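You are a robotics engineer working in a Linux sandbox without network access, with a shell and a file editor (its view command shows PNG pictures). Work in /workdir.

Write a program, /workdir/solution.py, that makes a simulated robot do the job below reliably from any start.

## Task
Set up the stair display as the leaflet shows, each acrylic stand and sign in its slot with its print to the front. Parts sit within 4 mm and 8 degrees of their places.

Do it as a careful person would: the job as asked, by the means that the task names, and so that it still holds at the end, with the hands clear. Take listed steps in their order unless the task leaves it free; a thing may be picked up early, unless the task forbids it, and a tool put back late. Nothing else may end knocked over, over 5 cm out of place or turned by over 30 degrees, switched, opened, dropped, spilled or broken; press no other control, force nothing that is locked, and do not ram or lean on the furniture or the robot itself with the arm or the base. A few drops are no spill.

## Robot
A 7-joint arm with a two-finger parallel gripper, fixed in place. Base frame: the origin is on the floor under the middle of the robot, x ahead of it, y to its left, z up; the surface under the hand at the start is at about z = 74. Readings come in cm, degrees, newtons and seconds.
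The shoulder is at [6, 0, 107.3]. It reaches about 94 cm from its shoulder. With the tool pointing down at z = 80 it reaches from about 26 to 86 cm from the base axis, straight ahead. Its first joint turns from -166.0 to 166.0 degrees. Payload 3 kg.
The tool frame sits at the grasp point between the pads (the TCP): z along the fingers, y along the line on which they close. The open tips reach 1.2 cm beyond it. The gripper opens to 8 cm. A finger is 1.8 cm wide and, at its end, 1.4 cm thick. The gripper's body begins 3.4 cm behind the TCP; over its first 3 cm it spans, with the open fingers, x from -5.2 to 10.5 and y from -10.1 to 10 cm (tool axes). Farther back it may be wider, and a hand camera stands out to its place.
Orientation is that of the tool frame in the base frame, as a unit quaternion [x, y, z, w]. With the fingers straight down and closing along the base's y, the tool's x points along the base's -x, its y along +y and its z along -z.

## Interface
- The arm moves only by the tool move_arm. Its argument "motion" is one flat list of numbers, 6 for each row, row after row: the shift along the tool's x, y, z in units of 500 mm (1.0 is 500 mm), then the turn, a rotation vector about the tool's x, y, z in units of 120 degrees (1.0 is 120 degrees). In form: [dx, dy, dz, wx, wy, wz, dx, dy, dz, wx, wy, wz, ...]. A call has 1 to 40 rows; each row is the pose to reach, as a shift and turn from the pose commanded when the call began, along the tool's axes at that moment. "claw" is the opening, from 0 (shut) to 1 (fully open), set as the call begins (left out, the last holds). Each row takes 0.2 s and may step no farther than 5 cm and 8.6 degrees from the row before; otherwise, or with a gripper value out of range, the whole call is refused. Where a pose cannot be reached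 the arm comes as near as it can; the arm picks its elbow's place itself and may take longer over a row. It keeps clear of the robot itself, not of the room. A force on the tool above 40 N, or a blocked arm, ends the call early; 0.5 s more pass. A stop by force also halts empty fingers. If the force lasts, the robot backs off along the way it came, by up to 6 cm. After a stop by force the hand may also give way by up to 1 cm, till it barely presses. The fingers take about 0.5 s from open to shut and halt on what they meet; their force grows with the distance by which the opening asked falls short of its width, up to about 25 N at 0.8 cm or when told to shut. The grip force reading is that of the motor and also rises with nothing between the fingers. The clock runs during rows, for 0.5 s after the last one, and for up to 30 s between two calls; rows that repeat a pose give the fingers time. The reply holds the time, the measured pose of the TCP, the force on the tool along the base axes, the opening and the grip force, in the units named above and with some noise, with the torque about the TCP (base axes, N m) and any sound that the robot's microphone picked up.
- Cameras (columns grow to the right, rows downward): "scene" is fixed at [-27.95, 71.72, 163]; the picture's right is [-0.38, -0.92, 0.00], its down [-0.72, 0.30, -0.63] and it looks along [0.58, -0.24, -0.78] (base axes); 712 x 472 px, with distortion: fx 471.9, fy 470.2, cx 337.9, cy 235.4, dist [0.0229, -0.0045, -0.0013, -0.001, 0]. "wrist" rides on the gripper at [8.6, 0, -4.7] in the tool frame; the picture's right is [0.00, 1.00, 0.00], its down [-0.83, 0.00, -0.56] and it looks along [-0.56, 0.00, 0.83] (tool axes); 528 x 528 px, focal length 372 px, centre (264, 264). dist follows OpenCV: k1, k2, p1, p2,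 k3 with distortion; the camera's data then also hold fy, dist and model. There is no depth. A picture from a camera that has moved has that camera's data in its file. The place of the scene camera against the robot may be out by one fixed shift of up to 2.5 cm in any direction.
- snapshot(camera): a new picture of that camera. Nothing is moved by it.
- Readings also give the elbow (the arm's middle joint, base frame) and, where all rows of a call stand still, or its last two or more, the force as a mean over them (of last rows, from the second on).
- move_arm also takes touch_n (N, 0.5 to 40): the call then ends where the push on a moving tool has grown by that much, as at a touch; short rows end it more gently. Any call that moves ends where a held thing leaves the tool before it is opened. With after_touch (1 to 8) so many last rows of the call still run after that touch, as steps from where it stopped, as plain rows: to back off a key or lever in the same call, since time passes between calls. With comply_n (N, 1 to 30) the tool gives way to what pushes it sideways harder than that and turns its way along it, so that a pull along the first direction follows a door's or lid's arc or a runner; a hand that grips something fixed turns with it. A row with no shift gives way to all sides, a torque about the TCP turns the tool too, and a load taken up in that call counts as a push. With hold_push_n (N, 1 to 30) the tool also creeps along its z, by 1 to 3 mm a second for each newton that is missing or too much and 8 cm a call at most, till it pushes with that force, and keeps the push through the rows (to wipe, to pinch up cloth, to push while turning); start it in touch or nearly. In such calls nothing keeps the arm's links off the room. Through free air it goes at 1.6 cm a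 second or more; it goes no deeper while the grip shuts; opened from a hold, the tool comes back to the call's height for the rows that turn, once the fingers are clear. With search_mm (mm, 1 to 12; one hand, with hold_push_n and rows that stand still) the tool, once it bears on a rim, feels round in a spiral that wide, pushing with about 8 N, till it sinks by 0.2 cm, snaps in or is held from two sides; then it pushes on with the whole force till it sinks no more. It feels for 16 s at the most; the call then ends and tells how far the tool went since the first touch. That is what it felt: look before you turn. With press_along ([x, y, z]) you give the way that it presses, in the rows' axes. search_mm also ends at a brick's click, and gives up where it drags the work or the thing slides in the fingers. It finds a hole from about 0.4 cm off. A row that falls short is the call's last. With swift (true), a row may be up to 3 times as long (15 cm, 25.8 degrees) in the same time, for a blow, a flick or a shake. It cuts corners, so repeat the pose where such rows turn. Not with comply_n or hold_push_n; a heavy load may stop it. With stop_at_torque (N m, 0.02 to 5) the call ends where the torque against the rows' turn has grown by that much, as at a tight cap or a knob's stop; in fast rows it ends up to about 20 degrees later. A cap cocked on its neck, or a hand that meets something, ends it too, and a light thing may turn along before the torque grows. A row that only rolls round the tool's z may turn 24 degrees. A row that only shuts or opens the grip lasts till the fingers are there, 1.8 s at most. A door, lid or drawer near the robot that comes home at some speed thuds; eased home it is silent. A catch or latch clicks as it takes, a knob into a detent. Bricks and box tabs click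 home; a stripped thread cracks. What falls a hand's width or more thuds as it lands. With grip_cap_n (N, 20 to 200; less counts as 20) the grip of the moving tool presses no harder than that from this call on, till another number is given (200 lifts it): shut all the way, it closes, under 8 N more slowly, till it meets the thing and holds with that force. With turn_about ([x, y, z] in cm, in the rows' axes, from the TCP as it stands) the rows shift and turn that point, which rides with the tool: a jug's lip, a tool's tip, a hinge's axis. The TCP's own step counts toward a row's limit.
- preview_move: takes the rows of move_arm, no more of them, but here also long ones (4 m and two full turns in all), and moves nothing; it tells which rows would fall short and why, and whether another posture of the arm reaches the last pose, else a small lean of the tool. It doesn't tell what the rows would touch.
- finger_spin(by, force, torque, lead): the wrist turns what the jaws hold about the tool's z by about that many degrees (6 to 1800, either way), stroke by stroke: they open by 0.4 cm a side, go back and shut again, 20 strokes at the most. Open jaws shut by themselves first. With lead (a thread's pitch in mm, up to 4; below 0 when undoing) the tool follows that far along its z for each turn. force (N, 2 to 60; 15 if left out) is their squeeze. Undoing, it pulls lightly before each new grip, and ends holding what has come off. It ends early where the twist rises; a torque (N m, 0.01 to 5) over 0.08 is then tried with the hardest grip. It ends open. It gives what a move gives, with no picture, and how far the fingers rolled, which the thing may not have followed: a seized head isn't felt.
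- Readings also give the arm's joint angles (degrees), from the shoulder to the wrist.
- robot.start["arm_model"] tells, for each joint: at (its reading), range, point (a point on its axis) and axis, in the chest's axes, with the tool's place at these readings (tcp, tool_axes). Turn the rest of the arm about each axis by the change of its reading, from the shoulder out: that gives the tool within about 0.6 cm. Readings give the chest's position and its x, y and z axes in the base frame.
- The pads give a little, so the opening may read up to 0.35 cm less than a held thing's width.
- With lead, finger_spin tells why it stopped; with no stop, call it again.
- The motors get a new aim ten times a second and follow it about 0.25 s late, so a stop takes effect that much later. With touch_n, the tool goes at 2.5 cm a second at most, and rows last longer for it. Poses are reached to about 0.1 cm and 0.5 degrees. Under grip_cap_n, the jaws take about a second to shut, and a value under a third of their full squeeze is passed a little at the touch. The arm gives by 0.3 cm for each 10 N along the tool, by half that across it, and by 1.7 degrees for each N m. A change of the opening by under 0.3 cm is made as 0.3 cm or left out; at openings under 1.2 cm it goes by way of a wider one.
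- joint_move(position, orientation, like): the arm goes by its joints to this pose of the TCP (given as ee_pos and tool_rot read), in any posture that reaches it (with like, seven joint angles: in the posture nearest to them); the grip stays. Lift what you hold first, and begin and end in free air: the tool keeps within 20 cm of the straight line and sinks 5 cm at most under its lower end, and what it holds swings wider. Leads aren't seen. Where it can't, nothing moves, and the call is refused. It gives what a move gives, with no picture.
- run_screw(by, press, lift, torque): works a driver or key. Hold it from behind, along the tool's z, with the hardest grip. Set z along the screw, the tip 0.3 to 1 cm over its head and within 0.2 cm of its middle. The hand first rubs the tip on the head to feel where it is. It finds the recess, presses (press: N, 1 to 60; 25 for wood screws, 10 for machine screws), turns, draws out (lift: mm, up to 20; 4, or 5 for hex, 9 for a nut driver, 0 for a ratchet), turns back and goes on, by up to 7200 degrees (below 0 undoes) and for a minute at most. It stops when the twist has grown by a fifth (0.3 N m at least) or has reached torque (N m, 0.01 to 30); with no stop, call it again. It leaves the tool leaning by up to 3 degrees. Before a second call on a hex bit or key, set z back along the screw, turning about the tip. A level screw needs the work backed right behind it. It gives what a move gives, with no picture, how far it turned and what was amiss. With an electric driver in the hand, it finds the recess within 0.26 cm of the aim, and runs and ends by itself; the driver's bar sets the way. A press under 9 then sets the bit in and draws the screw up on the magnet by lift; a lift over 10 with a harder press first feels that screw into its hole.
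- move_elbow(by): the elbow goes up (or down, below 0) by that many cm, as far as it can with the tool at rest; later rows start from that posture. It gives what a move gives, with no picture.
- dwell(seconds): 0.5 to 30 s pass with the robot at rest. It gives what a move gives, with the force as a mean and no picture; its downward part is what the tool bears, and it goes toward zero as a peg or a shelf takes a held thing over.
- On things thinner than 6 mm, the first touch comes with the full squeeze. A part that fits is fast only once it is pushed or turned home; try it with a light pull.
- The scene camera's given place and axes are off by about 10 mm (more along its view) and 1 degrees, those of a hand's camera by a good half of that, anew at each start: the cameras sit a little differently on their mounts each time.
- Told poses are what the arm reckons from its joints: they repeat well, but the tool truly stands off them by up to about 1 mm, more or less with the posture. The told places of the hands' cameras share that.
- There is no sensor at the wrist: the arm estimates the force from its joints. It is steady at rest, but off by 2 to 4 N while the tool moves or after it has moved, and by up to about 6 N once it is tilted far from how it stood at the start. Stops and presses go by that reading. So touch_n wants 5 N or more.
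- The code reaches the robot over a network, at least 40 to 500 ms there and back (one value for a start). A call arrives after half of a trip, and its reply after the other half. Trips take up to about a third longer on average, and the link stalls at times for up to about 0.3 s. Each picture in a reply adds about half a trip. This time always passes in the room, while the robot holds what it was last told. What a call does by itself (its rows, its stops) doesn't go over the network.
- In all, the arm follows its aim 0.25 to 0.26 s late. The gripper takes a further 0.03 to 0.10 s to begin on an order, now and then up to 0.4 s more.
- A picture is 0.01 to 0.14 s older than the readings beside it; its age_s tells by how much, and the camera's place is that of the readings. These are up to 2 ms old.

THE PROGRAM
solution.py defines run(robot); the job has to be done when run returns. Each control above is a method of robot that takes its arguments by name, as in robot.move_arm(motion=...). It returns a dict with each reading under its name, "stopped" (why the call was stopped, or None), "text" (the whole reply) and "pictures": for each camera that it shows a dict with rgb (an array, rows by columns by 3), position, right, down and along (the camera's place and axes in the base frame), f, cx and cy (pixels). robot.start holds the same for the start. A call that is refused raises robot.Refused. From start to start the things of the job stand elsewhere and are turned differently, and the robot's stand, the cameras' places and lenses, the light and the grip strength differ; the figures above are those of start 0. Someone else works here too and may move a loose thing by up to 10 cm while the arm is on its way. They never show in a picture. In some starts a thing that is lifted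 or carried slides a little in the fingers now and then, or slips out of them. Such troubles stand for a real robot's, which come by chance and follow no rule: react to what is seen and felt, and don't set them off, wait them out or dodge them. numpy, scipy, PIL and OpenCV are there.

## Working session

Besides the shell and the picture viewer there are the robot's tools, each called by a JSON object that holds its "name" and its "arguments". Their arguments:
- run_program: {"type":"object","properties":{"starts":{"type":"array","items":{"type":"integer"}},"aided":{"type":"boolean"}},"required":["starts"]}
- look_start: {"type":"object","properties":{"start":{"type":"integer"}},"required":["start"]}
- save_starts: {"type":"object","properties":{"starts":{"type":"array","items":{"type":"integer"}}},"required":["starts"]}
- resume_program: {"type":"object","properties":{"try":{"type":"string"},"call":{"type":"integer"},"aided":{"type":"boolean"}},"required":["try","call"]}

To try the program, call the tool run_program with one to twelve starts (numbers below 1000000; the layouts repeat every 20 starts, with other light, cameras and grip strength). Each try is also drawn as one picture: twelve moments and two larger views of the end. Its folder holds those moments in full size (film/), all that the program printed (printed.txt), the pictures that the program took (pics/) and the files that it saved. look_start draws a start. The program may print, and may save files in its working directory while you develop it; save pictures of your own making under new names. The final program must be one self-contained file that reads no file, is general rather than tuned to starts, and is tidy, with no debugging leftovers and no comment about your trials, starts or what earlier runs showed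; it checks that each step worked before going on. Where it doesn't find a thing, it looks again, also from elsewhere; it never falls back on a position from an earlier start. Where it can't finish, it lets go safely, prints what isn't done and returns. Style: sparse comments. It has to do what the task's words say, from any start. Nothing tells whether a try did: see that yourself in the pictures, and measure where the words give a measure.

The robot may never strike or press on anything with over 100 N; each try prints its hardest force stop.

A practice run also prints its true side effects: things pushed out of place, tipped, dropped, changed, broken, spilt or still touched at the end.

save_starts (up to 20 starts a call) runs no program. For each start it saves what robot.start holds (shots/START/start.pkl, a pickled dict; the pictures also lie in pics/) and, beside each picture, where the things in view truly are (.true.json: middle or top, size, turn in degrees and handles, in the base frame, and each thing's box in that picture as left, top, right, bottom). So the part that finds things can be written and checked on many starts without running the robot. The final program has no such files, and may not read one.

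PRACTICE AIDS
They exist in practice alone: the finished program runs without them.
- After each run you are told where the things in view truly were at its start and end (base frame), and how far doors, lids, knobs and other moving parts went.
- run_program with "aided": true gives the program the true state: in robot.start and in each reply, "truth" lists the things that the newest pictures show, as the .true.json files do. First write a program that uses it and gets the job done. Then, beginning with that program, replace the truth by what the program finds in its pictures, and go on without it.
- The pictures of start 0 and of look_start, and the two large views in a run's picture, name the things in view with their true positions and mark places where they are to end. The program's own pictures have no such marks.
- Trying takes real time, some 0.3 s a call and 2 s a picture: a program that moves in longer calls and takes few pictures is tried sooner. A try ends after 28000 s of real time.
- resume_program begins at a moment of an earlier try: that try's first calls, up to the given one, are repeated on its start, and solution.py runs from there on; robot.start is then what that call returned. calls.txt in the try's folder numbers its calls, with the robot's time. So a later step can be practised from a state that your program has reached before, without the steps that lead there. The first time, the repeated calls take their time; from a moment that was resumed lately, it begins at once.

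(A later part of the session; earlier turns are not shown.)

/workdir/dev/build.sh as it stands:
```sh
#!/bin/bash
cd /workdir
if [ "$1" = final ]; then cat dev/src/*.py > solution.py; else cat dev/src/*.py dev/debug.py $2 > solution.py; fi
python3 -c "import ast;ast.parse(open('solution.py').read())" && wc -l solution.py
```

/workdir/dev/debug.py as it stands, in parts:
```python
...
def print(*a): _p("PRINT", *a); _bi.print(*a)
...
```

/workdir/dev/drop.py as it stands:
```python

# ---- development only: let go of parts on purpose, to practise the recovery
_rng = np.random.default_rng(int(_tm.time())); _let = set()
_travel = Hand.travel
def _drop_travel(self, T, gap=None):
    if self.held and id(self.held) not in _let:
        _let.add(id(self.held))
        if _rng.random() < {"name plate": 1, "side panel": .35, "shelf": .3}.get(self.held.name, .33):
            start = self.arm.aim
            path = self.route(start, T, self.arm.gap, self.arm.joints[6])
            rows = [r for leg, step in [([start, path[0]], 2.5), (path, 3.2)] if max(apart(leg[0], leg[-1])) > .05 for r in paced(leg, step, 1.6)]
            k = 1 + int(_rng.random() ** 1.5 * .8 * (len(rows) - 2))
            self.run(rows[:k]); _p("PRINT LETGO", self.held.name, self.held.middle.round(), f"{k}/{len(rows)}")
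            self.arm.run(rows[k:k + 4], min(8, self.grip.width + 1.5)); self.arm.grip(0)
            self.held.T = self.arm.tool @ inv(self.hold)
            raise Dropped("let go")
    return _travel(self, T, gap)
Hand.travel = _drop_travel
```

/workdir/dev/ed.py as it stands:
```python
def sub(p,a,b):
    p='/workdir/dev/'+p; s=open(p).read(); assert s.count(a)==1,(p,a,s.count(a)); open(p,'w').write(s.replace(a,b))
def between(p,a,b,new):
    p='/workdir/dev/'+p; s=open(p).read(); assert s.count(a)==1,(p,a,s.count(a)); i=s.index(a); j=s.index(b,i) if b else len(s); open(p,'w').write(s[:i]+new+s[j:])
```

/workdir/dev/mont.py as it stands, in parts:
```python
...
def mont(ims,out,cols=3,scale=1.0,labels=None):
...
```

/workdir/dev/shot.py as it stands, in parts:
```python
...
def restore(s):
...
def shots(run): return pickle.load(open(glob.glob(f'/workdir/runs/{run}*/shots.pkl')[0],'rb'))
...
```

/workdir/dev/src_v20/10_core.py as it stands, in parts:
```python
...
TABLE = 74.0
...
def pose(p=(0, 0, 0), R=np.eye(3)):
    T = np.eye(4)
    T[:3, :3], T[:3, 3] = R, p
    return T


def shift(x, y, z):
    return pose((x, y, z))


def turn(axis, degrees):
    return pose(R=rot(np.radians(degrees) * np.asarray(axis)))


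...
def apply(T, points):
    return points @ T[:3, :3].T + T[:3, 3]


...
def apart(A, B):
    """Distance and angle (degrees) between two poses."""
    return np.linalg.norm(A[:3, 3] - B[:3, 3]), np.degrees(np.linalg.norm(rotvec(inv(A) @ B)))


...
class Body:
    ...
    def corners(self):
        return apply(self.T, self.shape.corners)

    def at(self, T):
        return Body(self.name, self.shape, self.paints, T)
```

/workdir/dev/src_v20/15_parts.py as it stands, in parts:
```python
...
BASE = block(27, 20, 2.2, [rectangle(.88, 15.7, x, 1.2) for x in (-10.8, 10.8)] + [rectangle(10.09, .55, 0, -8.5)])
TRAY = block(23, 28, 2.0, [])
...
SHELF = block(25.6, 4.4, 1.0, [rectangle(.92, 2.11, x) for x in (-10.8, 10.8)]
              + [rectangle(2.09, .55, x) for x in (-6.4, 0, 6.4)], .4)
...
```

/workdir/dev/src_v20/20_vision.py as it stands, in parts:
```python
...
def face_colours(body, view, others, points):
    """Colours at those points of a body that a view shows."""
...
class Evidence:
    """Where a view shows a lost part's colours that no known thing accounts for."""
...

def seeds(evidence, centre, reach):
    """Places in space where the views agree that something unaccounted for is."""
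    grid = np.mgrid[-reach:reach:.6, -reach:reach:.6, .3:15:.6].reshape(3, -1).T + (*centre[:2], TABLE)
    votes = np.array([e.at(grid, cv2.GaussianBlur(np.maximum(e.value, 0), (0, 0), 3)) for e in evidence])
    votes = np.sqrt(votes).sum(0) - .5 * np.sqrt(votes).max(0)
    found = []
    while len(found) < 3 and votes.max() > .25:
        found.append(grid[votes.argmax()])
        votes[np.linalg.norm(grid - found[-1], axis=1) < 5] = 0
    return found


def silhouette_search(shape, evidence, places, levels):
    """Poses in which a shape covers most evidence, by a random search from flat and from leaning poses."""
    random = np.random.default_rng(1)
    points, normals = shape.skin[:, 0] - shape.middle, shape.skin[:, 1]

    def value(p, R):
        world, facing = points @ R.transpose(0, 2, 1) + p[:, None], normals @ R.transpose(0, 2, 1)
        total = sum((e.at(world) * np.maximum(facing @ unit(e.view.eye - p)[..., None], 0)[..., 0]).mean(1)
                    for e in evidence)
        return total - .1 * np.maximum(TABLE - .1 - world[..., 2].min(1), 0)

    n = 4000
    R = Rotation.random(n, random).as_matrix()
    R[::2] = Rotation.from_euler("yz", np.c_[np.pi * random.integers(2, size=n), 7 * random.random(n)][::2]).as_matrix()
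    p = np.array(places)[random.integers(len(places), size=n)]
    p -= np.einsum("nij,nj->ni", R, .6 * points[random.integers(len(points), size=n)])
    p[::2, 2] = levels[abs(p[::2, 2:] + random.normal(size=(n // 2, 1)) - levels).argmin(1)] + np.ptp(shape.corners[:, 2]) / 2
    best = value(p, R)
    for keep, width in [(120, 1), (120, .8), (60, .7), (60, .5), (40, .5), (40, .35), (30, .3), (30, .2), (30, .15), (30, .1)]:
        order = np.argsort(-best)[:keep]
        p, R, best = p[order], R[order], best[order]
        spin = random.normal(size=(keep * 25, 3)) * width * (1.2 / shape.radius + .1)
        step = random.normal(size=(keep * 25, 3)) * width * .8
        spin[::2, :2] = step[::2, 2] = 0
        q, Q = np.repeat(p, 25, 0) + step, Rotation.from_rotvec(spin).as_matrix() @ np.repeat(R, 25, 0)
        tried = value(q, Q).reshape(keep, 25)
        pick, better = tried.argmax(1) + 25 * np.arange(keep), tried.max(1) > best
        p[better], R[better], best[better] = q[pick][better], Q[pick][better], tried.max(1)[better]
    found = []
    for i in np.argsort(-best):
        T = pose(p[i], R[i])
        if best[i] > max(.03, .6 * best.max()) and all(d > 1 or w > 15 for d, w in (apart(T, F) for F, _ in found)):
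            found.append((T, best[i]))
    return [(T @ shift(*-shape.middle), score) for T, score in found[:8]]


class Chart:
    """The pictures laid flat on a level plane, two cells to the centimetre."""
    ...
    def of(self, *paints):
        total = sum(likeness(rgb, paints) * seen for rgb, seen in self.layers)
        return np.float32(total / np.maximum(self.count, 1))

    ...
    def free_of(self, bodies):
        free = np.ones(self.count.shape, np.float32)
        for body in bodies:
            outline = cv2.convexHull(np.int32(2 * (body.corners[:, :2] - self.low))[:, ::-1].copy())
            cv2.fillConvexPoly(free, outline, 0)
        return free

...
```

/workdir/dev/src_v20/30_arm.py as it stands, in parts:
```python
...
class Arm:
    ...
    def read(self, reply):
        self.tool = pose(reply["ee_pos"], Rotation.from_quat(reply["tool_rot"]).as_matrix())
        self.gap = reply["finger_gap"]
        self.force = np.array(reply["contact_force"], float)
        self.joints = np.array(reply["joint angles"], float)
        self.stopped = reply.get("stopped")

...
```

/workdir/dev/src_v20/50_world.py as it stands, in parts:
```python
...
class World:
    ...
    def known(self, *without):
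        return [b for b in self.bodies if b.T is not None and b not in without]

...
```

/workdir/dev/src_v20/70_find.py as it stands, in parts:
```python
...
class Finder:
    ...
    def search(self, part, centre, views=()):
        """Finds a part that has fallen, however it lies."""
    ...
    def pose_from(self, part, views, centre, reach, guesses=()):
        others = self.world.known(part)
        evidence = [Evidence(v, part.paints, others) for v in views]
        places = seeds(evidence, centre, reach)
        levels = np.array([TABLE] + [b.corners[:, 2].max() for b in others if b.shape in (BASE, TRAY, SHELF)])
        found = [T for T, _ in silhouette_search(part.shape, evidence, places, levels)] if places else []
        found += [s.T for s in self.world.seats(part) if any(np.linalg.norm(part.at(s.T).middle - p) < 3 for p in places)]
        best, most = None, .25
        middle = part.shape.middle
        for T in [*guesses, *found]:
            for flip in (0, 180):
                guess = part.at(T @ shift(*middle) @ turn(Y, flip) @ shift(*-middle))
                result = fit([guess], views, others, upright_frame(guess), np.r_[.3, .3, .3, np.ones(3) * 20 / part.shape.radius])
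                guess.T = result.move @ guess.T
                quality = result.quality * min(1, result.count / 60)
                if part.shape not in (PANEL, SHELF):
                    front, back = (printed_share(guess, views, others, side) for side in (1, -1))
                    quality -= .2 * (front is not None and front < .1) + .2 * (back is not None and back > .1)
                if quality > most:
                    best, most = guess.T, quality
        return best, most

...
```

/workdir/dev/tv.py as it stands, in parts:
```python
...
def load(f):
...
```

View /workdir/v/a.png

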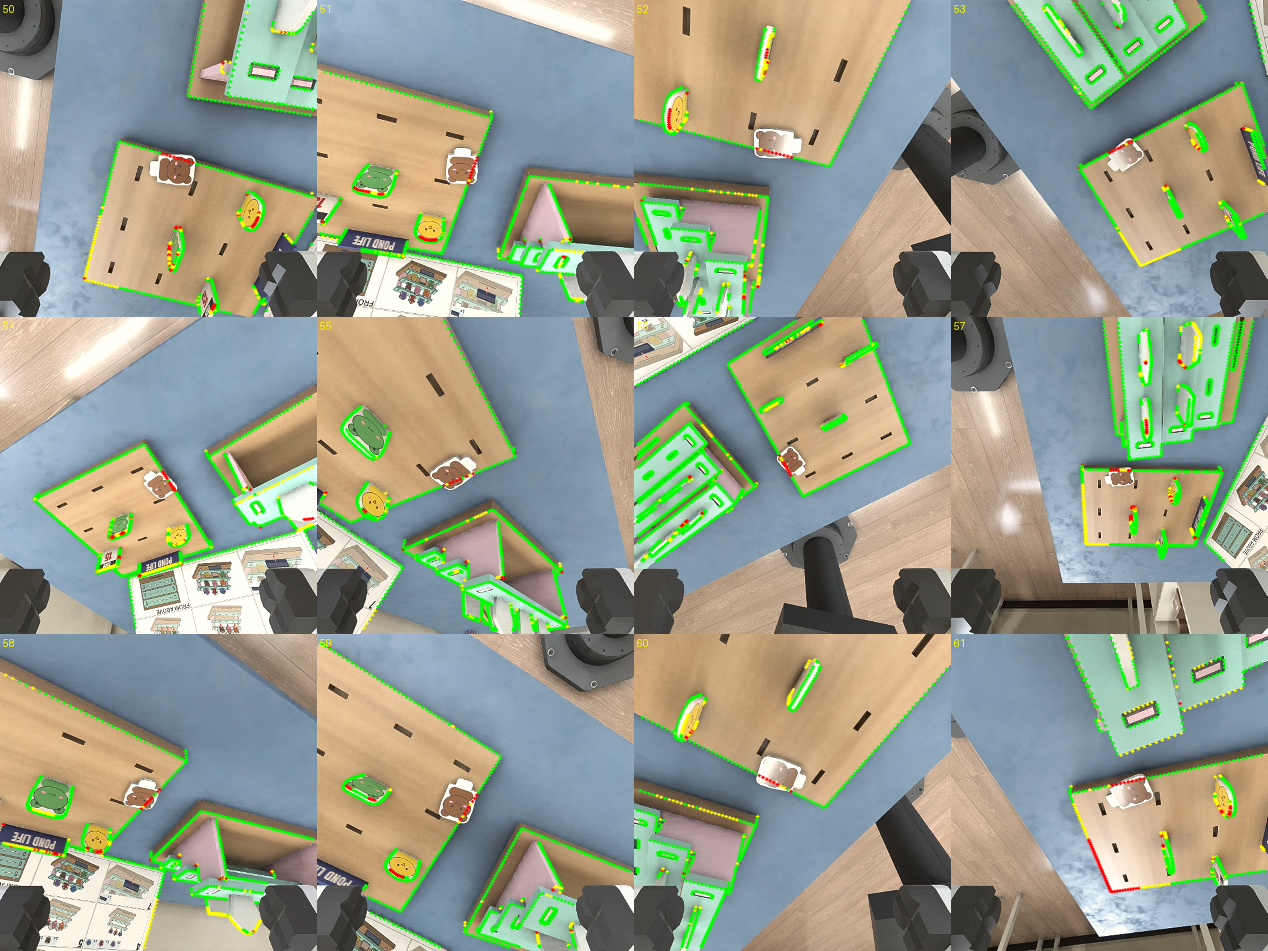

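```bash
cd /workdir && cat > /tmp/c3.py <<'EOF'
exec(open('/workdir/dev/shot.py').read())
S=shots('026_start703'); w=restore(S[57])[1]
part=[p for p in w.parts if p.name=='bear'][0]
ims=[]
for idx in ([50,51,52],[51,52,53,54,55],[54,55,56,57,58],[59,60,61]):
    V=[restore(S[i-1])[0] for i in idx]
    ev=[Evidence(v,part.paints,w.known(part)) for v in V]
    pl=seeds(ev,np.array([57.6,30.1,77]),16)
    levels = np.array([TABLE] + [b.corners[:, 2].max() for b in w.known(part) if b.shape in (BASE, TRAY, SHELF)])
    print(idx,np.round(pl,1).tolist(),[((T@shift(*part.shape.middle))[:3,3].round(1),round(s,3)) for T,s in silhouette_search(part.shape,ev,pl,levels)] if pl else None)
    ims+=[cv2.resize(np.uint8(np.dstack([np.clip(e.value+.45,0,1)]*3)*255),(300,300)) for e in ev[-3:]]
mont(ims,'/workdir/v/a.png',6,1,list(range(12)))
T=pose((59.93,30.75,76.27))@turn(Z,-34.2)@shift(*-part.shape.middle)
points = np.mgrid[-.9:1:.2, 2.4:4.3:.2, .25:.26].reshape(3, -1).T
for i in range(50,62):
    c=np.median(face_colours(part.at(T),restore(S[i-1])[0],[],points),0); l=np.log(c+6); print(i,c.round(),(l[0]-l[1]).round(2),(l[2]-l[1]).round(2))
EOF
python3 /tmp/c3.py
```

```text
[50, 51, 52] [[59.0, 29.1, 76.1], [46.4, 18.3, 74.3], [41.6, 23.7, 74.3]] [(array([41.9, 22.1, 74.5]), np.float64(0.289)), (array([42. , 21.9, 74.2]), np.float64(0.281)), (array([42.4, 21.4, 75.9]), np.float64(0.28)), (array([42.1, 21.8, 75.4]), np.float64(0.278)), (array([42.1, 21.9, 76.3]), np.float64(0.276)), (array([42.3, 21.6, 74.5]), np.float64(0.276)), (array([42.2, 21.6, 75.4]), np.float64(0.275)), (array([42.7, 21.4, 75.7]), np.float64(0.271))]
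[51, 52, 53, 54, 55] [[59.0, 29.1, 76.1], [47.0, 18.3, 74.3], [42.2, 23.1, 74.3]] [(array([41.2, 22. , 74.6]), np.float64(0.408)), (array([42.2, 21.4, 74.2]), np.float64(0.405)), (array([41.1, 22.3, 74.2]), np.float64(0.405)), (array([42.2, 21.5, 74.2]), np.float64(0.403)), (array([42. , 21.7, 74.2]), np.float64(0.401)), (array([41.9, 21.5, 74.2]), np.float64(0.4)), (array([42.1, 21.3, 74.2]), np.float64(0.397)), (array([42. , 21.4, 75. ]), np.float64(0.396))]
[54, 55, 56, 57, 58] [[45.8, 16.5, 77.3], [59.0, 29.1, 76.1], [49.4, 14.1, 74.3]] [(array([46.2, 15. , 75.1]), np.float64(0.514)), (array([47.5, 14.7, 74.5]), np.float64(0.513)), (array([46.8, 15.3, 75.1]), np.float64(0.507)), (array([46.4, 15.5, 76.2]), np.float64(0.505)), (array([45.9, 16. , 76.4]), np.float64(0.503)), (array([47.4, 14.9, 75.2]), np.float64(0.501)), (array([45.9, 15.7, 75.1]), np.float64(0.501)), (array([46.2, 15.5, 76. ]), np.float64(0.501))]
[59, 60, 61] [[59.0, 29.1, 76.7], [58.4, 27.3, 82.1], [60.2, 33.9, 75.5]] [(array([59.9, 30.7, 76.5]), np.float64(0.288)), (array([59.7, 30.8, 76.3]), np.float64(0.285)), (array([60. , 31. , 76.6]), np.float64(0.261)), (array([59.7, 31.2, 76.2]), np.float64(0.259)), (array([60.1, 30.9, 76.6]), np.float64(0.255)), (array([59.9, 30.8, 76.3]), np.float64(0.243))]
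50 [142.  97.  69.] 0.36 -0.32
51 [175. 123.  86.] 0.34 -0.34
52 [193. 167. 152.] 0.14 -0.09
53 [186. 164. 152.] 0.12 -0.08
54 [182. 130.  94.] 0.32 -0.31
55 [151. 107.  77.] 0.33 -0.31
56 [148. 101.  71.] 0.36 -0.33
57 [152. 109.  83.] 0.32 -0.25
58 [161. 113.  81.] 0.34 -0.32
59 [151. 106.  75.] 0.34 -0.32
60 [192. 173. 159.] 0.1 -0.08
61 [182. 154. 136.] 0.16 -0.12
```

View /workdir/v/a.png

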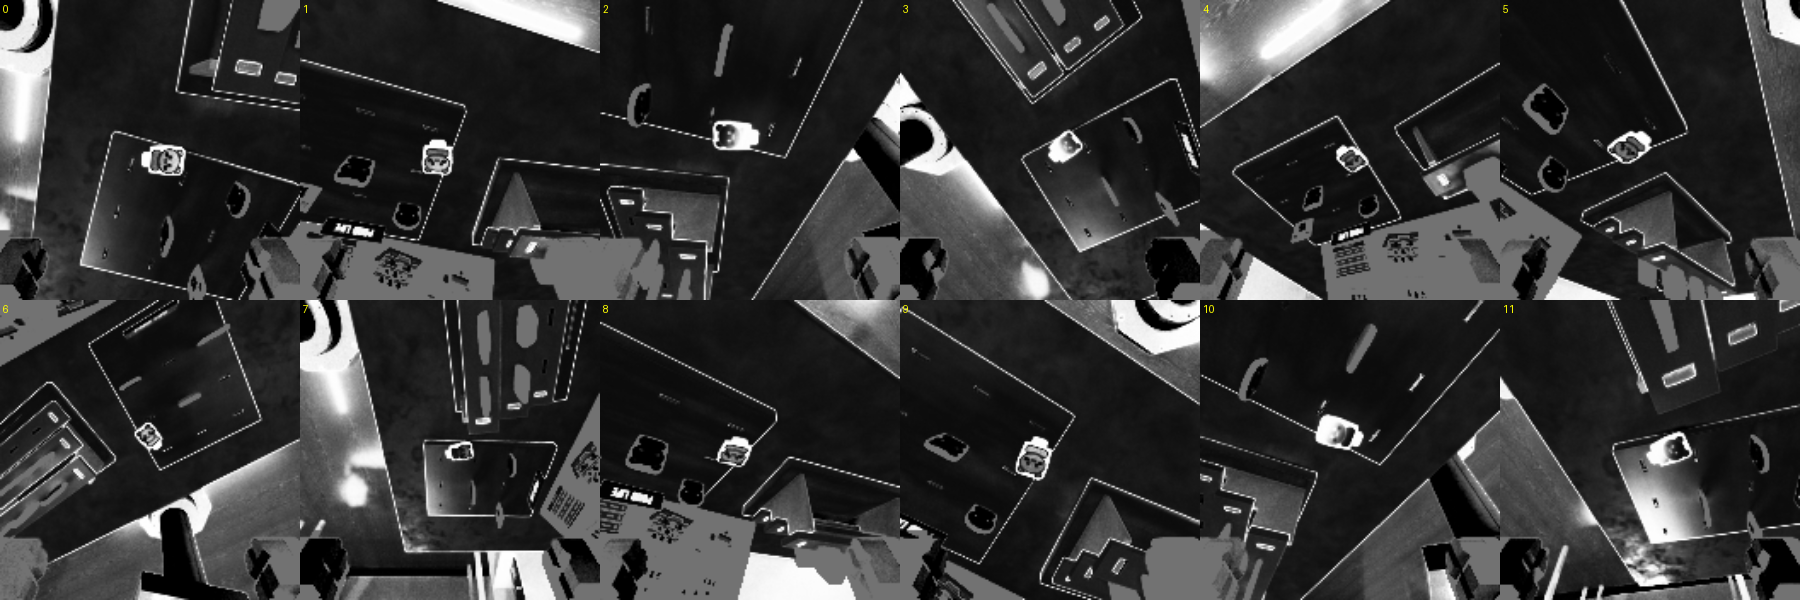

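```bash
cd /workdir && cat > /tmp/e7.py <<'EOF'
exec(open('/workdir/dev/ed.py').read())
V='src/20_vision.py'; F='src/70_find.py'
sub(V,'''def seeds(evidence, centre, reach):
    """Places in space where the views agree that something unaccounted for is."""''','''def seeds(evidence, centre, reach, table):
    """Places in space where the views agree that something unaccounted for is; those over the table count for more."""''')
sub(V,'''    votes = np.sqrt(votes).sum(0) - .5 * np.sqrt(votes).max(0)
''','''    votes = np.sqrt(votes).sum(0) - .5 * np.sqrt(votes).max(0)
    votes[cKDTree(table).query(grid[:, :2], distance_upper_bound=9)[0] > 9] *= .4
''')
sub(V,'''def silhouette_search(shape, evidence, places, levels):
    """Poses in which a shape covers most evidence, by a random search from flat and from leaning poses."""''',
'''def silhouette_search(shape, evidence, place, levels):
    """Poses near a place in which a shape covers most evidence, by a random search from flat and from leaning poses."""''')
sub(V,'''    n = 4000
''','''    n = 3000
''')
sub(V,'''    p = np.array(places)[random.integers(len(places), size=n)]
    p -= np.einsum(''','''    p = place - np.einsum(''')
sub(V,'''    return [(T @ shift(*-shape.middle), score) for T, score in found[:8]]''','''    return [T @ shift(*-shape.middle) for T in found[:5]]''')
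sub(V,'''for d, w in (apart(T, F) for F, _ in found)):
            found.append((T, best[i]))''','''for d, w in (apart(T, F) for F in found)):
            found.append(T)''')
sub(F,'''seeds(evidence, centre, reach)''','''seeds(evidence, centre, reach, self.world.bare)''')
sub(F,'''        found = [T for T, _ in silhouette_search(part.shape, evidence, places, levels)] if places else []''',
'''        found = [T for place in places for T in silhouette_search(part.shape, evidence, place, levels)]''')
EOF
python3 /tmp/e7.py; cat > dev/t33.py <<'EOF'
# replays every logged search offline: python3 dev/t33.py runglob...
exec(open('/workdir/dev/shot.py').read())
import re,ast
def bare_of(S):
    k=[j for j,s in enumerate(S) if s['poses'][0] is not None][0]
    V=[restore(dict(s,mount=S[-1]['mount'],balance=S[-1]['balance']))[0] for s in S[:k]]; w0=restore(S[k+6])[1]
    chart=Chart(V,TABLE,(-95,-95),(100,95))
    ground = np.maximum(cv2.blur(chart.of("table"), (5, 5)), maximum_filter(1 - chart.free_of(w0.known()), 9))
    inner = cv2.erode(ground, cv2.getStructuringElement(cv2.MORPH_ELLIPSE, (29, 29)))
    return chart.low + 2 * np.argwhere(inner[::4, ::4] > .4)
for d in sorted(sum([glob.glob('/workdir/runs/'+a+'*') for a in sys.argv[1:]],[])):
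    L=open(d+'/log.txt').read().split('\n'); S=None
    for j,l in enumerate(L):
        m=re.search(r'p(\d+)\] SEARCH (.*?) \[(.*?)\]',l)
        if not m or not ('slipped' in L[j-1] or 'let go' in L[j-1]): continue
        f=next((x for x in L[j:] if 'found '+m[2] in x),None)
        t=f and re.search(r"'centre': (\[.*?\])",f)
        if not t: continue
        if S is None: S=pickle.load(open(d+'/shots.pkl','rb')); bare=bare_of(S)
        i=int(m[1]); V=[restore(s)[0] for s in S[i:i+3]]; w=restore(S[i+2])[1]; w.bare=bare
        part=[p for p in w.parts if p.name==m[2] and p.T is None][0]; c=np.array([float(x) for x in m[3].split()]); t0=time.time()
        T,q=Finder(None,w).pose_from(part,V,c,14+part.shape.radius/2)
        print(d[-12:],m[2],i,None if T is None else (apply(T,part.shape.middle)-ast.literal_eval(t[1])).round(1),round(q,2),round(time.time()-t0,1),flush=True)
EOF
(python3 dev/t33.py 019 > /tmp/p1.txt 2>&1 & python3 dev/t33.py 026 018 017 > /tmp/p2.txt 2>&1; wait); cat /tmp/p1.txt /tmp/p2.txt
```

```text
/019_start80 side panel 11 [-0.  -0.1  0.2] 0.93 4.5
/019_start80 side panel 27 [-0.1 -0.1  0.2] 0.91 3.9
/019_start81 side panel 11 [-0. -0.  0.] 0.93 4.4
/019_start81 side panel 21 [ 0.1 -0.1 -0. ] 0.95 3.7
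/019_start81 cat 62 [-0.  -0.1 -0. ] 0.85 5.1
/019_start81 bear 164 [-0.  -0.1  0. ] 0.88 5.8
/019_start81 bird 187 [-0.  -0.1  0. ] 0.92 3.9
/019_start81 name plate 199 [ 0.  -0.1 -0. ] 0.7 4.2
/019_start85 side panel 15 [ 0.1 -0.   0. ] 0.92 4.9
/019_start85 name plate 78 [ 0. -0. -0.] 0.64 4.6
/019_start89 side panel 11 [ 0.  0. -0.] 0.79 3.8
/019_start89 shelf 45 [ 0.   0.1 -0.1] 0.92 3.2
/019_start89 cloud 58 [0.  0.1 0. ] 0.76 2.4
/019_start89 cat 71 [-0.  0. -0.] 0.69 2.5
/019_start89 bird 95 [0. 0. 0.] 0.9 2.9
/019_start89 price 101 [-0.1 -0.  -0. ] 0.76 3.2
/019_start89 name plate 111 [ 0.1 -0.  -0.1] 0.6 2.1
/017_start54 side panel 15 [-0. -0.  0.] 0.93 4.0
/018_start71 shelf 27 [ 0.  0. -0.] 0.94 4.9
/018_start71 cat 47 [ 0.1 -0.  -0. ] 0.86 4.2
/018_start76 shelf 27 [ 0.  -0.1  0.1] 0.96 5.0
026_start701 shelf 19 [-0.  0. -0.] 0.95 5.5
026_start703 bear 49 [-0.1  0.1 -0. ] 0.88 5.1
026_start706 shelf 19 [ 0. -0. -0.] 0.93 6.1
026_start706 price 67 [ 0. -0. -0.] 0.75 5.5
026_start712 shelf 23 [0. 0. 0.] 0.94 6.2
```

```bash
cd /workdir && python3 - <<'EOF'
exec(open('/workdir/dev/ed.py').read())
sub('drop.py','''{"name plate": 1, "side panel": .35, "shelf": .3}.get(self.held.name, .33)''','''{"name plate": .6, "side panel": .35, "shelf": .3}.get(self.held.name, .25)''')
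sub('drop.py','''k = 1 + int(_rng.random() ** 1.5 * .8 * (len(rows) - 2))''','''k = min(int(_rng.integers(2, 10)), len(rows) - 4)''')
sub('drop.py','''int(_tm.time())''','''_tm.time_ns() + __import__("os").getpid()''')
EOF
dev/build.sh dev dev/drop.py
```

```text
2061 solution.py
```

{"name": "run_program", "arguments": {"starts": [725,728,730,731,733,734,735,737], "aided": true}}

```text
start 725: the program ran to its end; ended at 1094 s after 552 calls; force stops 0; side effects: none; picture: runs/027_start725/film.png
truly, at the start (base frame, cm): display base middle [36.1, 46.1, 75.1], turned 35.0 degrees; stepped side panel middle [25.3, 71.3, 80.6], turned -30.0 degrees; stepped side panel middle [28.3, 76.5, 80.6], turned -30.0 degrees; slotted shelf middle [2.4, 57.6, 74.5], turned -40.0 degrees; slotted shelf middle [10.2, 60.0, 74.5], turned -45.0 degrees; slotted shelf middle [17.3, 65.4, 74.5], turned -51.0 degrees; frog acrylic stand middle [59.0, 20.0, 77.9], turned -58.0 degrees; price sign middle [69.6, 17.2, 77.7], turned -58.0 degrees; bird acrylic stand middle [61.1, 30.7, 77.7], turned -58.0 degrees; cat acrylic stand middle [56.9, 9.2, 78.0], turned -58.0 degrees; rabbit acrylic stand middle [65.4, 24.0, 78.3], turned -58.0 degrees; bear acrylic stand middle [48.4, 22.8, 77.9], turned -58.0 degrees; cloud acrylic stand middle [63.3, 13.2, 77.7], turned -58.0 degrees; star acrylic stand middle [52.7, 16.0, 78.0], turned -58.0 degrees; fish acrylic stand middle [54.8, 26.7, 77.7], turned -58.0 degrees; name plate middle [71.6, 27.8, 77.0], turned -58.0 degrees
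truly, at the end (base frame, cm): display base middle [36.1, 46.1, 75.1], turned 35.0 degrees; stepped side panel middle [44.3, 53.2, 80.4], turned 125.0 degrees; stepped side panel middle [26.5, 41.0, 80.4], turned 125.0 degrees; slotted shelf middle [35.6, 47.0, 81.9], turned -145.0 degrees; slotted shelf middle [32.6, 51.3, 85.5], turned -145.0 degrees; slotted shelf middle [38.4, 42.7, 78.3], turned -145.0 degrees; frog acrylic stand middle [33.2, 39.1, 80.6], turned 34.0 degrees; price sign middle [38.4, 42.7, 80.5], turned 35.0 degrees; bird acrylic stand middle [43.7, 46.3, 80.5], turned 35.0 degrees; cat acrylic stand middle [30.3, 43.4, 84.4], turned 34.0 degrees; rabbit acrylic stand middle [35.6, 47.0, 84.7], turned 34.0 degrees; bear acrylic stand middle [40.9, 50.7, 84.2], turned -145.0 degrees; cloud acrylic stand middle [27.3, 47.6, 87.7], turned 35.0 degrees; star acrylic stand middle [32.6, 51.3, 88.0], turned 35.0 degrees; fish acrylic stand middle [37.9, 54.9, 87.7], turned 35.0 degrees; name plate middle [40.9, 39.1, 76.8], turned 35.0 degrees
side panel: let go
side panel: the side panel slipped out of the fingers
shelf: let go
cloud: let go
rabbit: let go
bear: let go
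price: the price slipped out of the fingers
name plate: let go
The display is set up.

start 728: the program ran to its end; ended at 1024 s after 464 calls; force stops 0; side effects: none; picture: runs/027_start728/film.png
truly, at the start (base frame, cm): display base middle [38.2, 42.2, 75.1], turned -121.0 degrees; stepped side panel middle [28.5, 70.0, 80.6], turned -41.0 degrees; stepped side panel middle [32.4, 74.6, 80.6], turned -41.0 degrees; slotted shelf middle [1.9, 57.5, 74.5], turned -44.0 degrees; slotted shelf middle [7.8, 62.3, 74.5], turned -46.0 degrees; slotted shelf middle [18.6, 63.2, 74.5], turned -37.0 degrees; frog acrylic stand middle [62.6, 20.6, 77.9], turned -72.0 degrees; price sign middle [72.2, 15.3, 77.7], turned -72.0 degrees; bird acrylic stand middle [67.4, 30.5, 77.7], turned -72.0 degrees; cat acrylic stand middle [57.9, 10.7, 78.0], turned -72.0 degrees; rabbit acrylic stand middle [69.8, 22.9, 78.3], turned -72.0 degrees; bear acrylic stand middle [53.1, 26.0, 77.9], turned -72.0 degrees; cloud acrylic stand middle [65.0, 13.0, 77.7], turned -72.0 degrees; star acrylic stand middle [55.5, 18.4, 78.0], turned -72.0 degrees; fish acrylic stand middle [60.2, 28.2, 77.7], turned -72.0 degrees; name plate middle [76.7, 25.1, 77.0], turned -72.0 degrees
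truly, at the end (base frame, cm): display base middle [38.2, 42.2, 75.1], turned -121.0 degrees; stepped side panel middle [44.8, 50.8, 80.4], turned -31.0 degrees; stepped side panel middle [33.6, 32.3, 80.4], turned -31.0 degrees; slotted shelf middle [43.5, 39.0, 85.5], turned -121.0 degrees; slotted shelf middle [39.1, 41.6, 81.9], turned -121.0 degrees; slotted shelf middle [34.6, 44.4, 78.3], turned -121.0 degrees; frog acrylic stand middle [37.9, 49.9, 80.6], turned 59.0 degrees; price sign middle [34.6, 44.4, 80.5], turned -121.0 degrees; bird acrylic stand middle [31.3, 38.9, 80.5], turned -121.0 degrees; cat acrylic stand middle [42.4, 47.1, 84.4], turned -121.0 degrees; rabbit acrylic stand middle [39.1, 41.6, 84.7], turned -121.0 degrees; bear acrylic stand middle [35.8, 36.1, 84.2], turned -121.0 degrees; cloud acrylic stand middle [46.9, 44.5, 87.7], turned -121.0 degrees; star acrylic stand middle [43.5, 39.0, 88.0], turned -121.0 degrees; fish acrylic stand middle [40.2, 33.5, 87.7], turned -121.0 degrees; name plate middle [30.9, 46.6, 76.8], turned -121.0 degrees
shelf: let go
cat: let go
rabbit: let go
frog: let go
The display is set up.

start 730: the program ran to its end; ended at 950 s after 430 calls; force stops 0; side effects: none; picture: runs/027_start730/film.png
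truly, at the start (base frame, cm): display base middle [51.3, 18.6, 75.1], turned 96.0 degrees; stepped side panel middle [71.8, 40.5, 80.6], turned -86.0 degrees; stepped side panel middle [77.8, 40.9, 80.6], turned -86.0 degrees; slotted shelf middle [42.1, 53.4, 74.5], turned -84.0 degrees; slotted shelf middle [50.7, 54.4, 74.5], turned -89.0 degrees; slotted shelf middle [62.0, 49.0, 74.5], turned -87.0 degrees; frog acrylic stand middle [60.4, -12.7, 77.9], turned -95.0 degrees; price sign middle [67.2, -21.3, 77.7], turned -95.0 degrees; bird acrylic stand middle [68.5, -5.4, 77.7], turned -95.0 degrees; cat acrylic stand middle [52.3, -20.1, 78.0], turned -95.0 degrees; rabbit acrylic stand middle [67.8, -13.3, 78.3], turned -95.0 degrees; bear acrylic stand middle [53.5, -4.2, 77.9], turned -95.0 degrees; cloud acrylic stand middle [59.7, -20.7, 77.7], turned -95.0 degrees; star acrylic stand middle [52.9, -12.1, 78.0], turned -95.0 degrees; fish acrylic stand middle [61.0, -4.8, 77.7], turned -95.0 degrees; name plate middle [75.1, -13.9, 77.0], turned -95.0 degrees
truly, at the end (base frame, cm): display base middle [51.3, 18.6, 75.1], turned 96.0 degrees; stepped side panel middle [51.3, 7.8, 80.4], turned -174.0 degrees; stepped side panel middle [48.9, 29.2, 80.4], turned -174.0 degrees; slotted shelf middle [55.5, 19.1, 78.3], turned -84.0 degrees; slotted shelf middle [50.4, 18.5, 81.9], turned -84.0 degrees; slotted shelf middle [45.2, 18.0, 85.5], turned -84.0 degrees; frog acrylic stand middle [56.2, 12.8, 80.6], turned 96.0 degrees; price sign middle [55.5, 19.1, 80.5], turned 97.0 degrees; bird acrylic stand middle [54.8, 25.4, 80.5], turned 96.0 degrees; cat acrylic stand middle [51.1, 12.2, 84.4], turned -84.0 degrees; rabbit acrylic stand middle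 [50.4, 18.5, 84.7], turned 97.0 degrees; bear acrylic stand middle [49.7, 24.8, 84.2], turned 96.0 degrees; cloud acrylic stand middle [45.9, 11.6, 87.7], turned 96.0 degrees; star acrylic stand middle [45.2, 18.0, 88.0], turned 97.0 degrees; fish acrylic stand middle [44.5, 24.4, 87.7], turned 96.0 degrees; name plate middle [59.7, 19.6, 76.8], turned 96.0 degrees
side panel: let go
side panel: it was not in its slot
shelf: let go
cat: let go
frog: let go
bird: let go
The display is set up.

start 731: the program ran to its end; ended at 704 s after 413 calls; force stops 0; side effects: none; picture: runs/027_start731/film.png
truly, at the start (base frame, cm): display base middle [41.1, 47.4, 75.1], turned 46.0 degrees; stepped side panel middle [41.5, 72.2, 80.6], turned -47.0 degrees; stepped side panel middle [45.8, 76.3, 80.6], turned -47.0 degrees; slotted shelf middle [10.7, 54.4, 74.5], turned -46.0 degrees; slotted shelf middle [17.6, 59.8, 74.5], turned -48.0 degrees; slotted shelf middle [27.7, 70.3, 74.5], turned -36.0 degrees; frog acrylic stand middle [65.9, 27.5, 77.9], turned -42.0 degrees; price sign middle [76.9, 27.8, 77.7], turned -42.0 degrees; bird acrylic stand middle [65.0, 38.5, 77.7], turned -42.0 degrees; cat acrylic stand middle [66.8, 16.6, 78.0], turned -42.0 degrees; rabbit acrylic stand middle [70.9, 33.1, 78.3], turned -42.0 degrees; bear acrylic stand middle [54.9, 27.3, 77.9], turned -42.0 degrees; cloud acrylic stand middle [71.8, 22.2, 77.7], turned -42.0 degrees; star acrylic stand middle [60.9, 22.0, 78.0], turned -42.0 degrees; fish acrylic stand middle [60.0, 32.9, 77.7], turned -42.0 degrees; name plate middle [75.8, 38.5, 77.0], turned -42.0 degrees
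truly, at the end (base frame, cm): display base middle [41.1, 47.4, 75.1], turned 46.0 degrees; stepped side panel middle [32.7, 40.5, 80.4], turned 136.0 degrees; stepped side panel middle [47.7, 56.0, 80.4], turned 136.0 degrees; slotted shelf middle [40.4, 48.1, 81.9], turned -134.0 degrees; slotted shelf middle [44.1, 44.4, 78.3], turned -134.0 degrees; slotted shelf middle [36.6, 51.7, 85.5], turned 46.0 degrees; frog acrylic stand middle [39.6, 39.8, 80.6], turned 46.0 degrees; price sign middle [44.1, 44.4, 80.5], turned 46.0 degrees; bird acrylic stand middle [48.5, 49.0, 80.5], turned 46.0 degrees; cat acrylic stand middle [35.9, 43.5, 84.4], turned 46.0 degrees; rabbit acrylic stand middle [40.4, 48.1, 84.7], turned 46.0 degrees; bear acrylic stand middle [44.8, 52.6, 84.2], turned 46.0 degrees; cloud acrylic stand middle [32.1, 47.1, 87.7], turned 46.0 degrees; star acrylic stand middle [36.6, 51.7, 88.0], turned 46.0 degrees; fish acrylic stand middle [41.1, 56.3, 87.7], turned 46.0 degrees; name plate middle [47.1, 41.5, 76.8], turned 46.0 degrees
cloud: let go
star: let go
fish: let go
name plate: let go
The display is set up.

start 733: the program ran to its end; ended at 1826 s after 828 calls; force stops 0; side effects: none; picture: runs/027_start733/film.png
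truly, at the start (base frame, cm): display base middle [56.7, 13.3, 75.1], turned -119.0 degrees; stepped side panel middle [69.6, 43.8, 80.6], turned -100.0 degrees; stepped side panel middle [75.5, 42.8, 80.6], turned -100.0 degrees; slotted shelf middle [42.7, 49.7, 74.5], turned -97.0 degrees; slotted shelf middle [51.2, 44.5, 74.5], turned -90.0 degrees; slotted shelf middle [60.3, 47.3, 74.5], turned -92.0 degrees; frog acrylic stand middle [53.6, -17.4, 77.9], turned -90.0 degrees; price sign middle [61.0, -25.5, 77.7], turned -90.0 degrees; bird acrylic stand middle [61.1, -9.5, 77.7], turned -90.0 degrees; cat acrylic stand middle [46.0, -25.4, 78.0], turned -90.0 degrees; rabbit acrylic stand middle [61.1, -17.5, 78.3], turned -90.0 degrees; bear acrylic stand middle [46.1, -9.4, 77.9], turned -90.0 degrees; cloud acrylic stand middle [53.5, -25.4, 77.7], turned -90.0 degrees; star acrylic stand middle [46.1, -17.4, 78.0], turned -90.0 degrees; fish acrylic stand middle [53.6, -9.5, 77.7], turned -90.0 degrees; name plate middle [68.4, -17.5, 77.0], turned -90.0 degrees
truly, at the end (base frame, cm): display base middle [56.6, 13.3, 75.1], turned -119.0 degrees; stepped side panel middle [62.9, 22.2, 80.4], turned -29.0 degrees; stepped side panel middle [52.4, 3.3, 80.4], turned -29.0 degrees; slotted shelf middle [52.9, 15.4, 78.3], turned -119.0 degrees; slotted shelf middle [57.5, 12.9, 81.9], turned -119.0 degrees; slotted shelf middle [61.9, 10.3, 85.5], turned -119.0 degrees; frog acrylic stand middle [56.0, 21.0, 80.6], turned -119.0 degrees; price sign middle [52.9, 15.4, 80.5], turned -119.0 degrees; bird acrylic stand middle [49.8, 9.9, 80.5], turned -119.0 degrees; cat acrylic stand middle [60.5, 18.5, 84.4], turned -119.0 degrees; rabbit acrylic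 stand middle [57.5, 12.9, 84.7], turned -119.0 degrees; bear acrylic stand middle [54.4, 7.3, 84.2], turned -119.0 degrees; cloud acrylic stand middle [65.0, 16.0, 87.7], turned -119.0 degrees; star acrylic stand middle [61.9, 10.4, 88.0], turned -119.0 degrees; fish acrylic stand middle [58.8, 4.7, 87.7], turned -119.0 degrees; name plate middle [71.8, 3.3, 74.2], turned -119.0 degrees
side panel: let go
side panel: let go
side panel: it does not go in
shelf: let go
shelf: let go
fish: the fish slipped out of the fingers
bird: let go
name plate: let go
name plate: no way to grip it
name plate: something is in the fingers' way
name plate: something is in the fingers' way
name plate: something is in the fingers' way
name plate: something is in the fingers' way
name plate: something is in the fingers' way
name plate: something is in the fingers' way
name plate: something is in the fingers' way
name plate: something is in the fingers' way
name plate: something is in the fingers' way
name plate: something is in the fingers' way
name plate: something is in the fingers' way
name plate: something is in the fingers' way
Not in place: name plate

start 734: the program ran to its end; ended at 708 s after 367 calls; force stops 0; side effects: none; picture: runs/027_start734/film.png
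truly, at the start (base frame, cm): display base middle [47.2, -37.4, 75.1], turned -32.0 degrees; stepped side panel middle [75.7, -23.0, 80.6], turned -103.0 degrees; stepped side panel middle [81.5, -24.3, 80.6], turned -103.0 degrees; slotted shelf middle [66.2, 5.2, 74.5], turned 40.0 degrees; slotted shelf middle [65.8, -6.7, 74.5], turned -137.0 degrees; slotted shelf middle [65.6, -16.7, 74.5], turned -134.0 degrees; frog acrylic stand middle [21.5, -55.0, 77.9], turned -147.0 degrees; price sign middle [18.9, -65.7, 77.7], turned -147.0 degrees; bird acrylic stand middle [32.3, -57.0, 77.7], turned -147.0 degrees; cat acrylic stand middle [10.7, -53.1, 78.0], turned -147.0 degrees; rabbit acrylic stand middle [25.6, -61.3, 78.3], turned -147.0 degrees; bear acrylic stand middle [24.2, -44.4, 77.9], turned -147.0 degrees; cloud acrylic stand middle [14.8, -59.4, 77.7], turned -147.0 degrees; star acrylic stand middle [17.5, -48.7, 78.0], turned -147.0 degrees; fish acrylic stand middle [28.2, -50.7, 77.7], turned -147.0 degrees; name plate middle [29.6, -67.4, 77.0], turned -147.0 degrees
truly, at the end (base frame, cm): display base middle [47.2, -37.4, 75.1], turned -32.0 degrees; stepped side panel middle [57.0, -42.2, 80.4], turned 58.0 degrees; stepped side panel middle [38.7, -30.6, 80.4], turned 58.0 degrees; slotted shelf middle [47.7, -36.6, 81.9], turned -32.0 degrees; slotted shelf middle [50.6, -32.2, 85.5], turned 148.0 degrees; slotted shelf middle [45.1, -41.0, 78.3], turned 148.0 degrees; frog acrylic stand middle [39.7, -37.5, 80.6], turned -32.0 degrees; price sign middle [45.1, -41.0, 80.5], turned -32.0 degrees; bird acrylic stand middle [50.5, -44.4, 80.5], turned -32.0 degrees; cat acrylic stand middle [42.3, -33.2, 84.4], turned -32.0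 degrees; rabbit acrylic stand middle [47.7, -36.6, 84.7], turned -31.0 degrees; bear acrylic stand middle [53.1, -40.0, 84.2], turned -32.0 degrees; cloud acrylic stand middle [45.2, -28.8, 87.7], turned -32.0 degrees; star acrylic stand middle [50.6, -32.3, 88.0], turned -32.0 degrees; fish acrylic stand middle [56.1, -35.7, 87.7], turned -32.0 degrees; name plate middle [42.7, -44.6, 76.8], turned -32.0 degrees
name plate: let go
the name plate is not to be seen
name plate: the name plate is not to be seen
name plate: the name plate is not to be seen
The display is set up.

start 735: the program ran to its end; ended at 653 s after 339 calls; force stops 0; side effects: none; picture: runs/027_start735/film.png
truly, at the start (base frame, cm): display base middle [62.5, 18.8, 75.1], turned 1.0 degrees; stepped side panel middle [67.8, 41.7, 80.6], turned -98.0 degrees; stepped side panel middle [73.8, 40.9, 80.6], turned -98.0 degrees; slotted shelf middle [42.1, 49.7, 74.5], turned 97.0 degrees; slotted shelf middle [51.3, 52.9, 74.5], turned -85.0 degrees; slotted shelf middle [59.3, 49.5, 74.5], turned -87.0 degrees; frog acrylic stand middle [49.7, -14.9, 77.9], turned -91.0 degrees; price sign middle [57.1, -23.0, 77.7], turned -91.0 degrees; bird acrylic stand middle [57.4, -7.0, 77.7], turned -91.0 degrees; cat acrylic stand middle [42.1, -22.8, 78.0], turned -91.0 degrees; rabbit acrylic stand middle [57.2, -15.0, 78.3], turned -91.0 degrees; bear acrylic stand middle [42.4, -6.8, 77.9], turned -91.0 degrees; cloud acrylic stand middle [49.6, -22.9, 77.7], turned -91.0 degrees; star acrylic stand middle [42.2, -14.8, 78.0], turned -91.0 degrees; fish acrylic stand middle [49.9, -7.0, 77.7], turned -91.0 degrees; name plate middle [64.5, -15.2, 77.0], turned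 -91.0 degrees
truly, at the end (base frame, cm): display base middle [62.5, 18.8, 75.1], turned 1.0 degrees; stepped side panel middle [73.3, 20.1, 80.4], turned 91.0 degrees; stepped side panel middle [51.7, 19.8, 80.4], turned 91.0 degrees; slotted shelf middle [62.5, 19.7, 81.9], turned 1.0 degrees; slotted shelf middle [62.6, 14.5, 78.3], turned -179.0 degrees; slotted shelf middle [62.4, 24.9, 85.5], turned -179.0 degrees; frog acrylic stand middle [56.2, 14.4, 80.6], turned 1.0 degrees; price sign middle [62.6, 14.5, 80.5], turned 1.0 degrees; bird acrylic stand middle [69.0, 14.6, 80.5], turned 1.0 degrees; cat acrylic stand middle [56.1, 19.6, 84.4], turned 1.0 degrees; rabbit acrylic stand middle [62.5, 19.7, 84.7], turned 1.0 degrees; bear acrylic stand middle [68.9, 19.8, 84.2], turned 1.0 degrees; cloud acrylic stand middle [56.0, 24.8, 87.7], turned 1.0 degrees; star acrylic stand middle [62.4, 24.9, 88.0], turned 1.0 degrees; fish acrylic stand middle [68.8, 25.0, 87.7], turned 1.0 degrees; name plate middle [62.6, 10.3, 76.8], turned 1.0 degrees
shelf: let go
fish: let go
The display is set up.

start 737: the program ran to its end; ended at 2532 s after 1761 calls; force stops 0; side effects: none; picture: runs/027_start737/film.png
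truly, at the start (base frame, cm): display base middle [39.7, 62.6, 75.1], turned -133.0 degrees; stepped side panel middle [13.3, 74.2, 80.6], turned -38.0 degrees; stepped side panel middle [16.9, 78.9, 80.6], turned -38.0 degrees; slotted shelf middle [3.8, 49.9, 74.5], turned 139.0 degrees; slotted shelf middle [8.0, 55.7, 74.5], turned -45.0 degrees; slotted shelf middle [12.3, 62.5, 74.5], turned -43.0 degrees; frog acrylic stand middle [48.0, 32.1, 77.9], turned -51.0 degrees; price sign middle [58.9, 30.7, 77.7], turned -51.0 degrees; bird acrylic stand middle [48.7, 43.0, 77.7], turned -51.0 degrees; cat acrylic stand middle [47.3, 21.2, 78.0], turned -51.0 degrees; rabbit acrylic stand middle [53.8, 36.9, 78.3], turned -51.0 degrees; bear acrylic stand middle [37.1, 33.5, 77.9], turned -51.0 degrees; cloud acrylic stand middle [53.1, 25.9, 77.7], turned -51.0 degrees; star acrylic stand middle [42.2, 27.3, 78.0], turned -51.0 degrees; fish acrylic stand middle [43.0, 38.2, 77.7], turned -51.0 degrees; name plate middle [59.4, 41.5, 77.0], turned -51.0 degrees
truly, at the end (base frame, cm): display base middle [39.7, 62.6, 75.1], turned -133.0 degrees; stepped side panel middle [26.3, 53.6, 75.9], turned -39.0 degrees; stepped side panel middle [13.0, 73.8, 80.6], turned -36.0 degrees; slotted shelf middle [3.8, 49.9, 74.5], turned 139.0 degrees; slotted shelf middle [8.0, 55.7, 74.5], turned -45.0 degrees; slotted shelf middle [12.3, 62.5, 74.5], turned -43.0 degrees; frog acrylic stand middle [48.0, 32.1, 77.9], turned -51.0 degrees; price sign middle [58.9, 30.7, 77.7], turned -51.0 degrees; bird acrylic stand middle [48.7, 43.0, 77.7], turned -51.0 degrees; cat acrylic stand middle [47.3, 21.2, 78.0], turned -51.0 degrees; rabbit acrylic stand middle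 [53.8, 36.9, 78.3], turned -51.0 degrees; bear acrylic stand middle [37.1, 33.5, 77.9], turned -51.0 degrees; cloud acrylic stand middle [53.1, 25.9, 77.7], turned -51.0 degrees; star acrylic stand middle [42.2, 27.3, 78.0], turned -51.0 degrees; fish acrylic stand middle [43.0, 38.2, 77.7], turned -51.0 degrees; name plate middle [59.4, 41.5, 77.0], turned -51.0 degrees
side panel: let go
side panel: it does not go in
side panel: it does not go in
side panel: it does not go in
side panel: it does not go in
side panel: it does not go in
side panel: it does not go in
side panel: it does not go in
side panel: it does not go in
side panel: it does not go in
side panel: it does not go in
side panel: it does not go in
side panel: it does not go in
side panel: it does not go in
side panel: it does not go in
side panel: it does not go in
side panel: it does not go in
side panel: it does not go in
side panel: it does not go in
side panel: it does not go in
side panel: it does not go in
side panel: it does not go in
side panel: it does not go in
side panel: it does not go in
side panel: it does not go in
side panel: it does not go in
side panel: it does not go in
side panel: it does not go in
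side panel: it does not go in
side panel: it does not go in
side panel: it does not go in
side panel: it does not go in
Not in place: side panel, side panel, shelf, shelf, shelf, cloud, star, fish, cat, rabbit, bear, frog, bird, price, name plate
```

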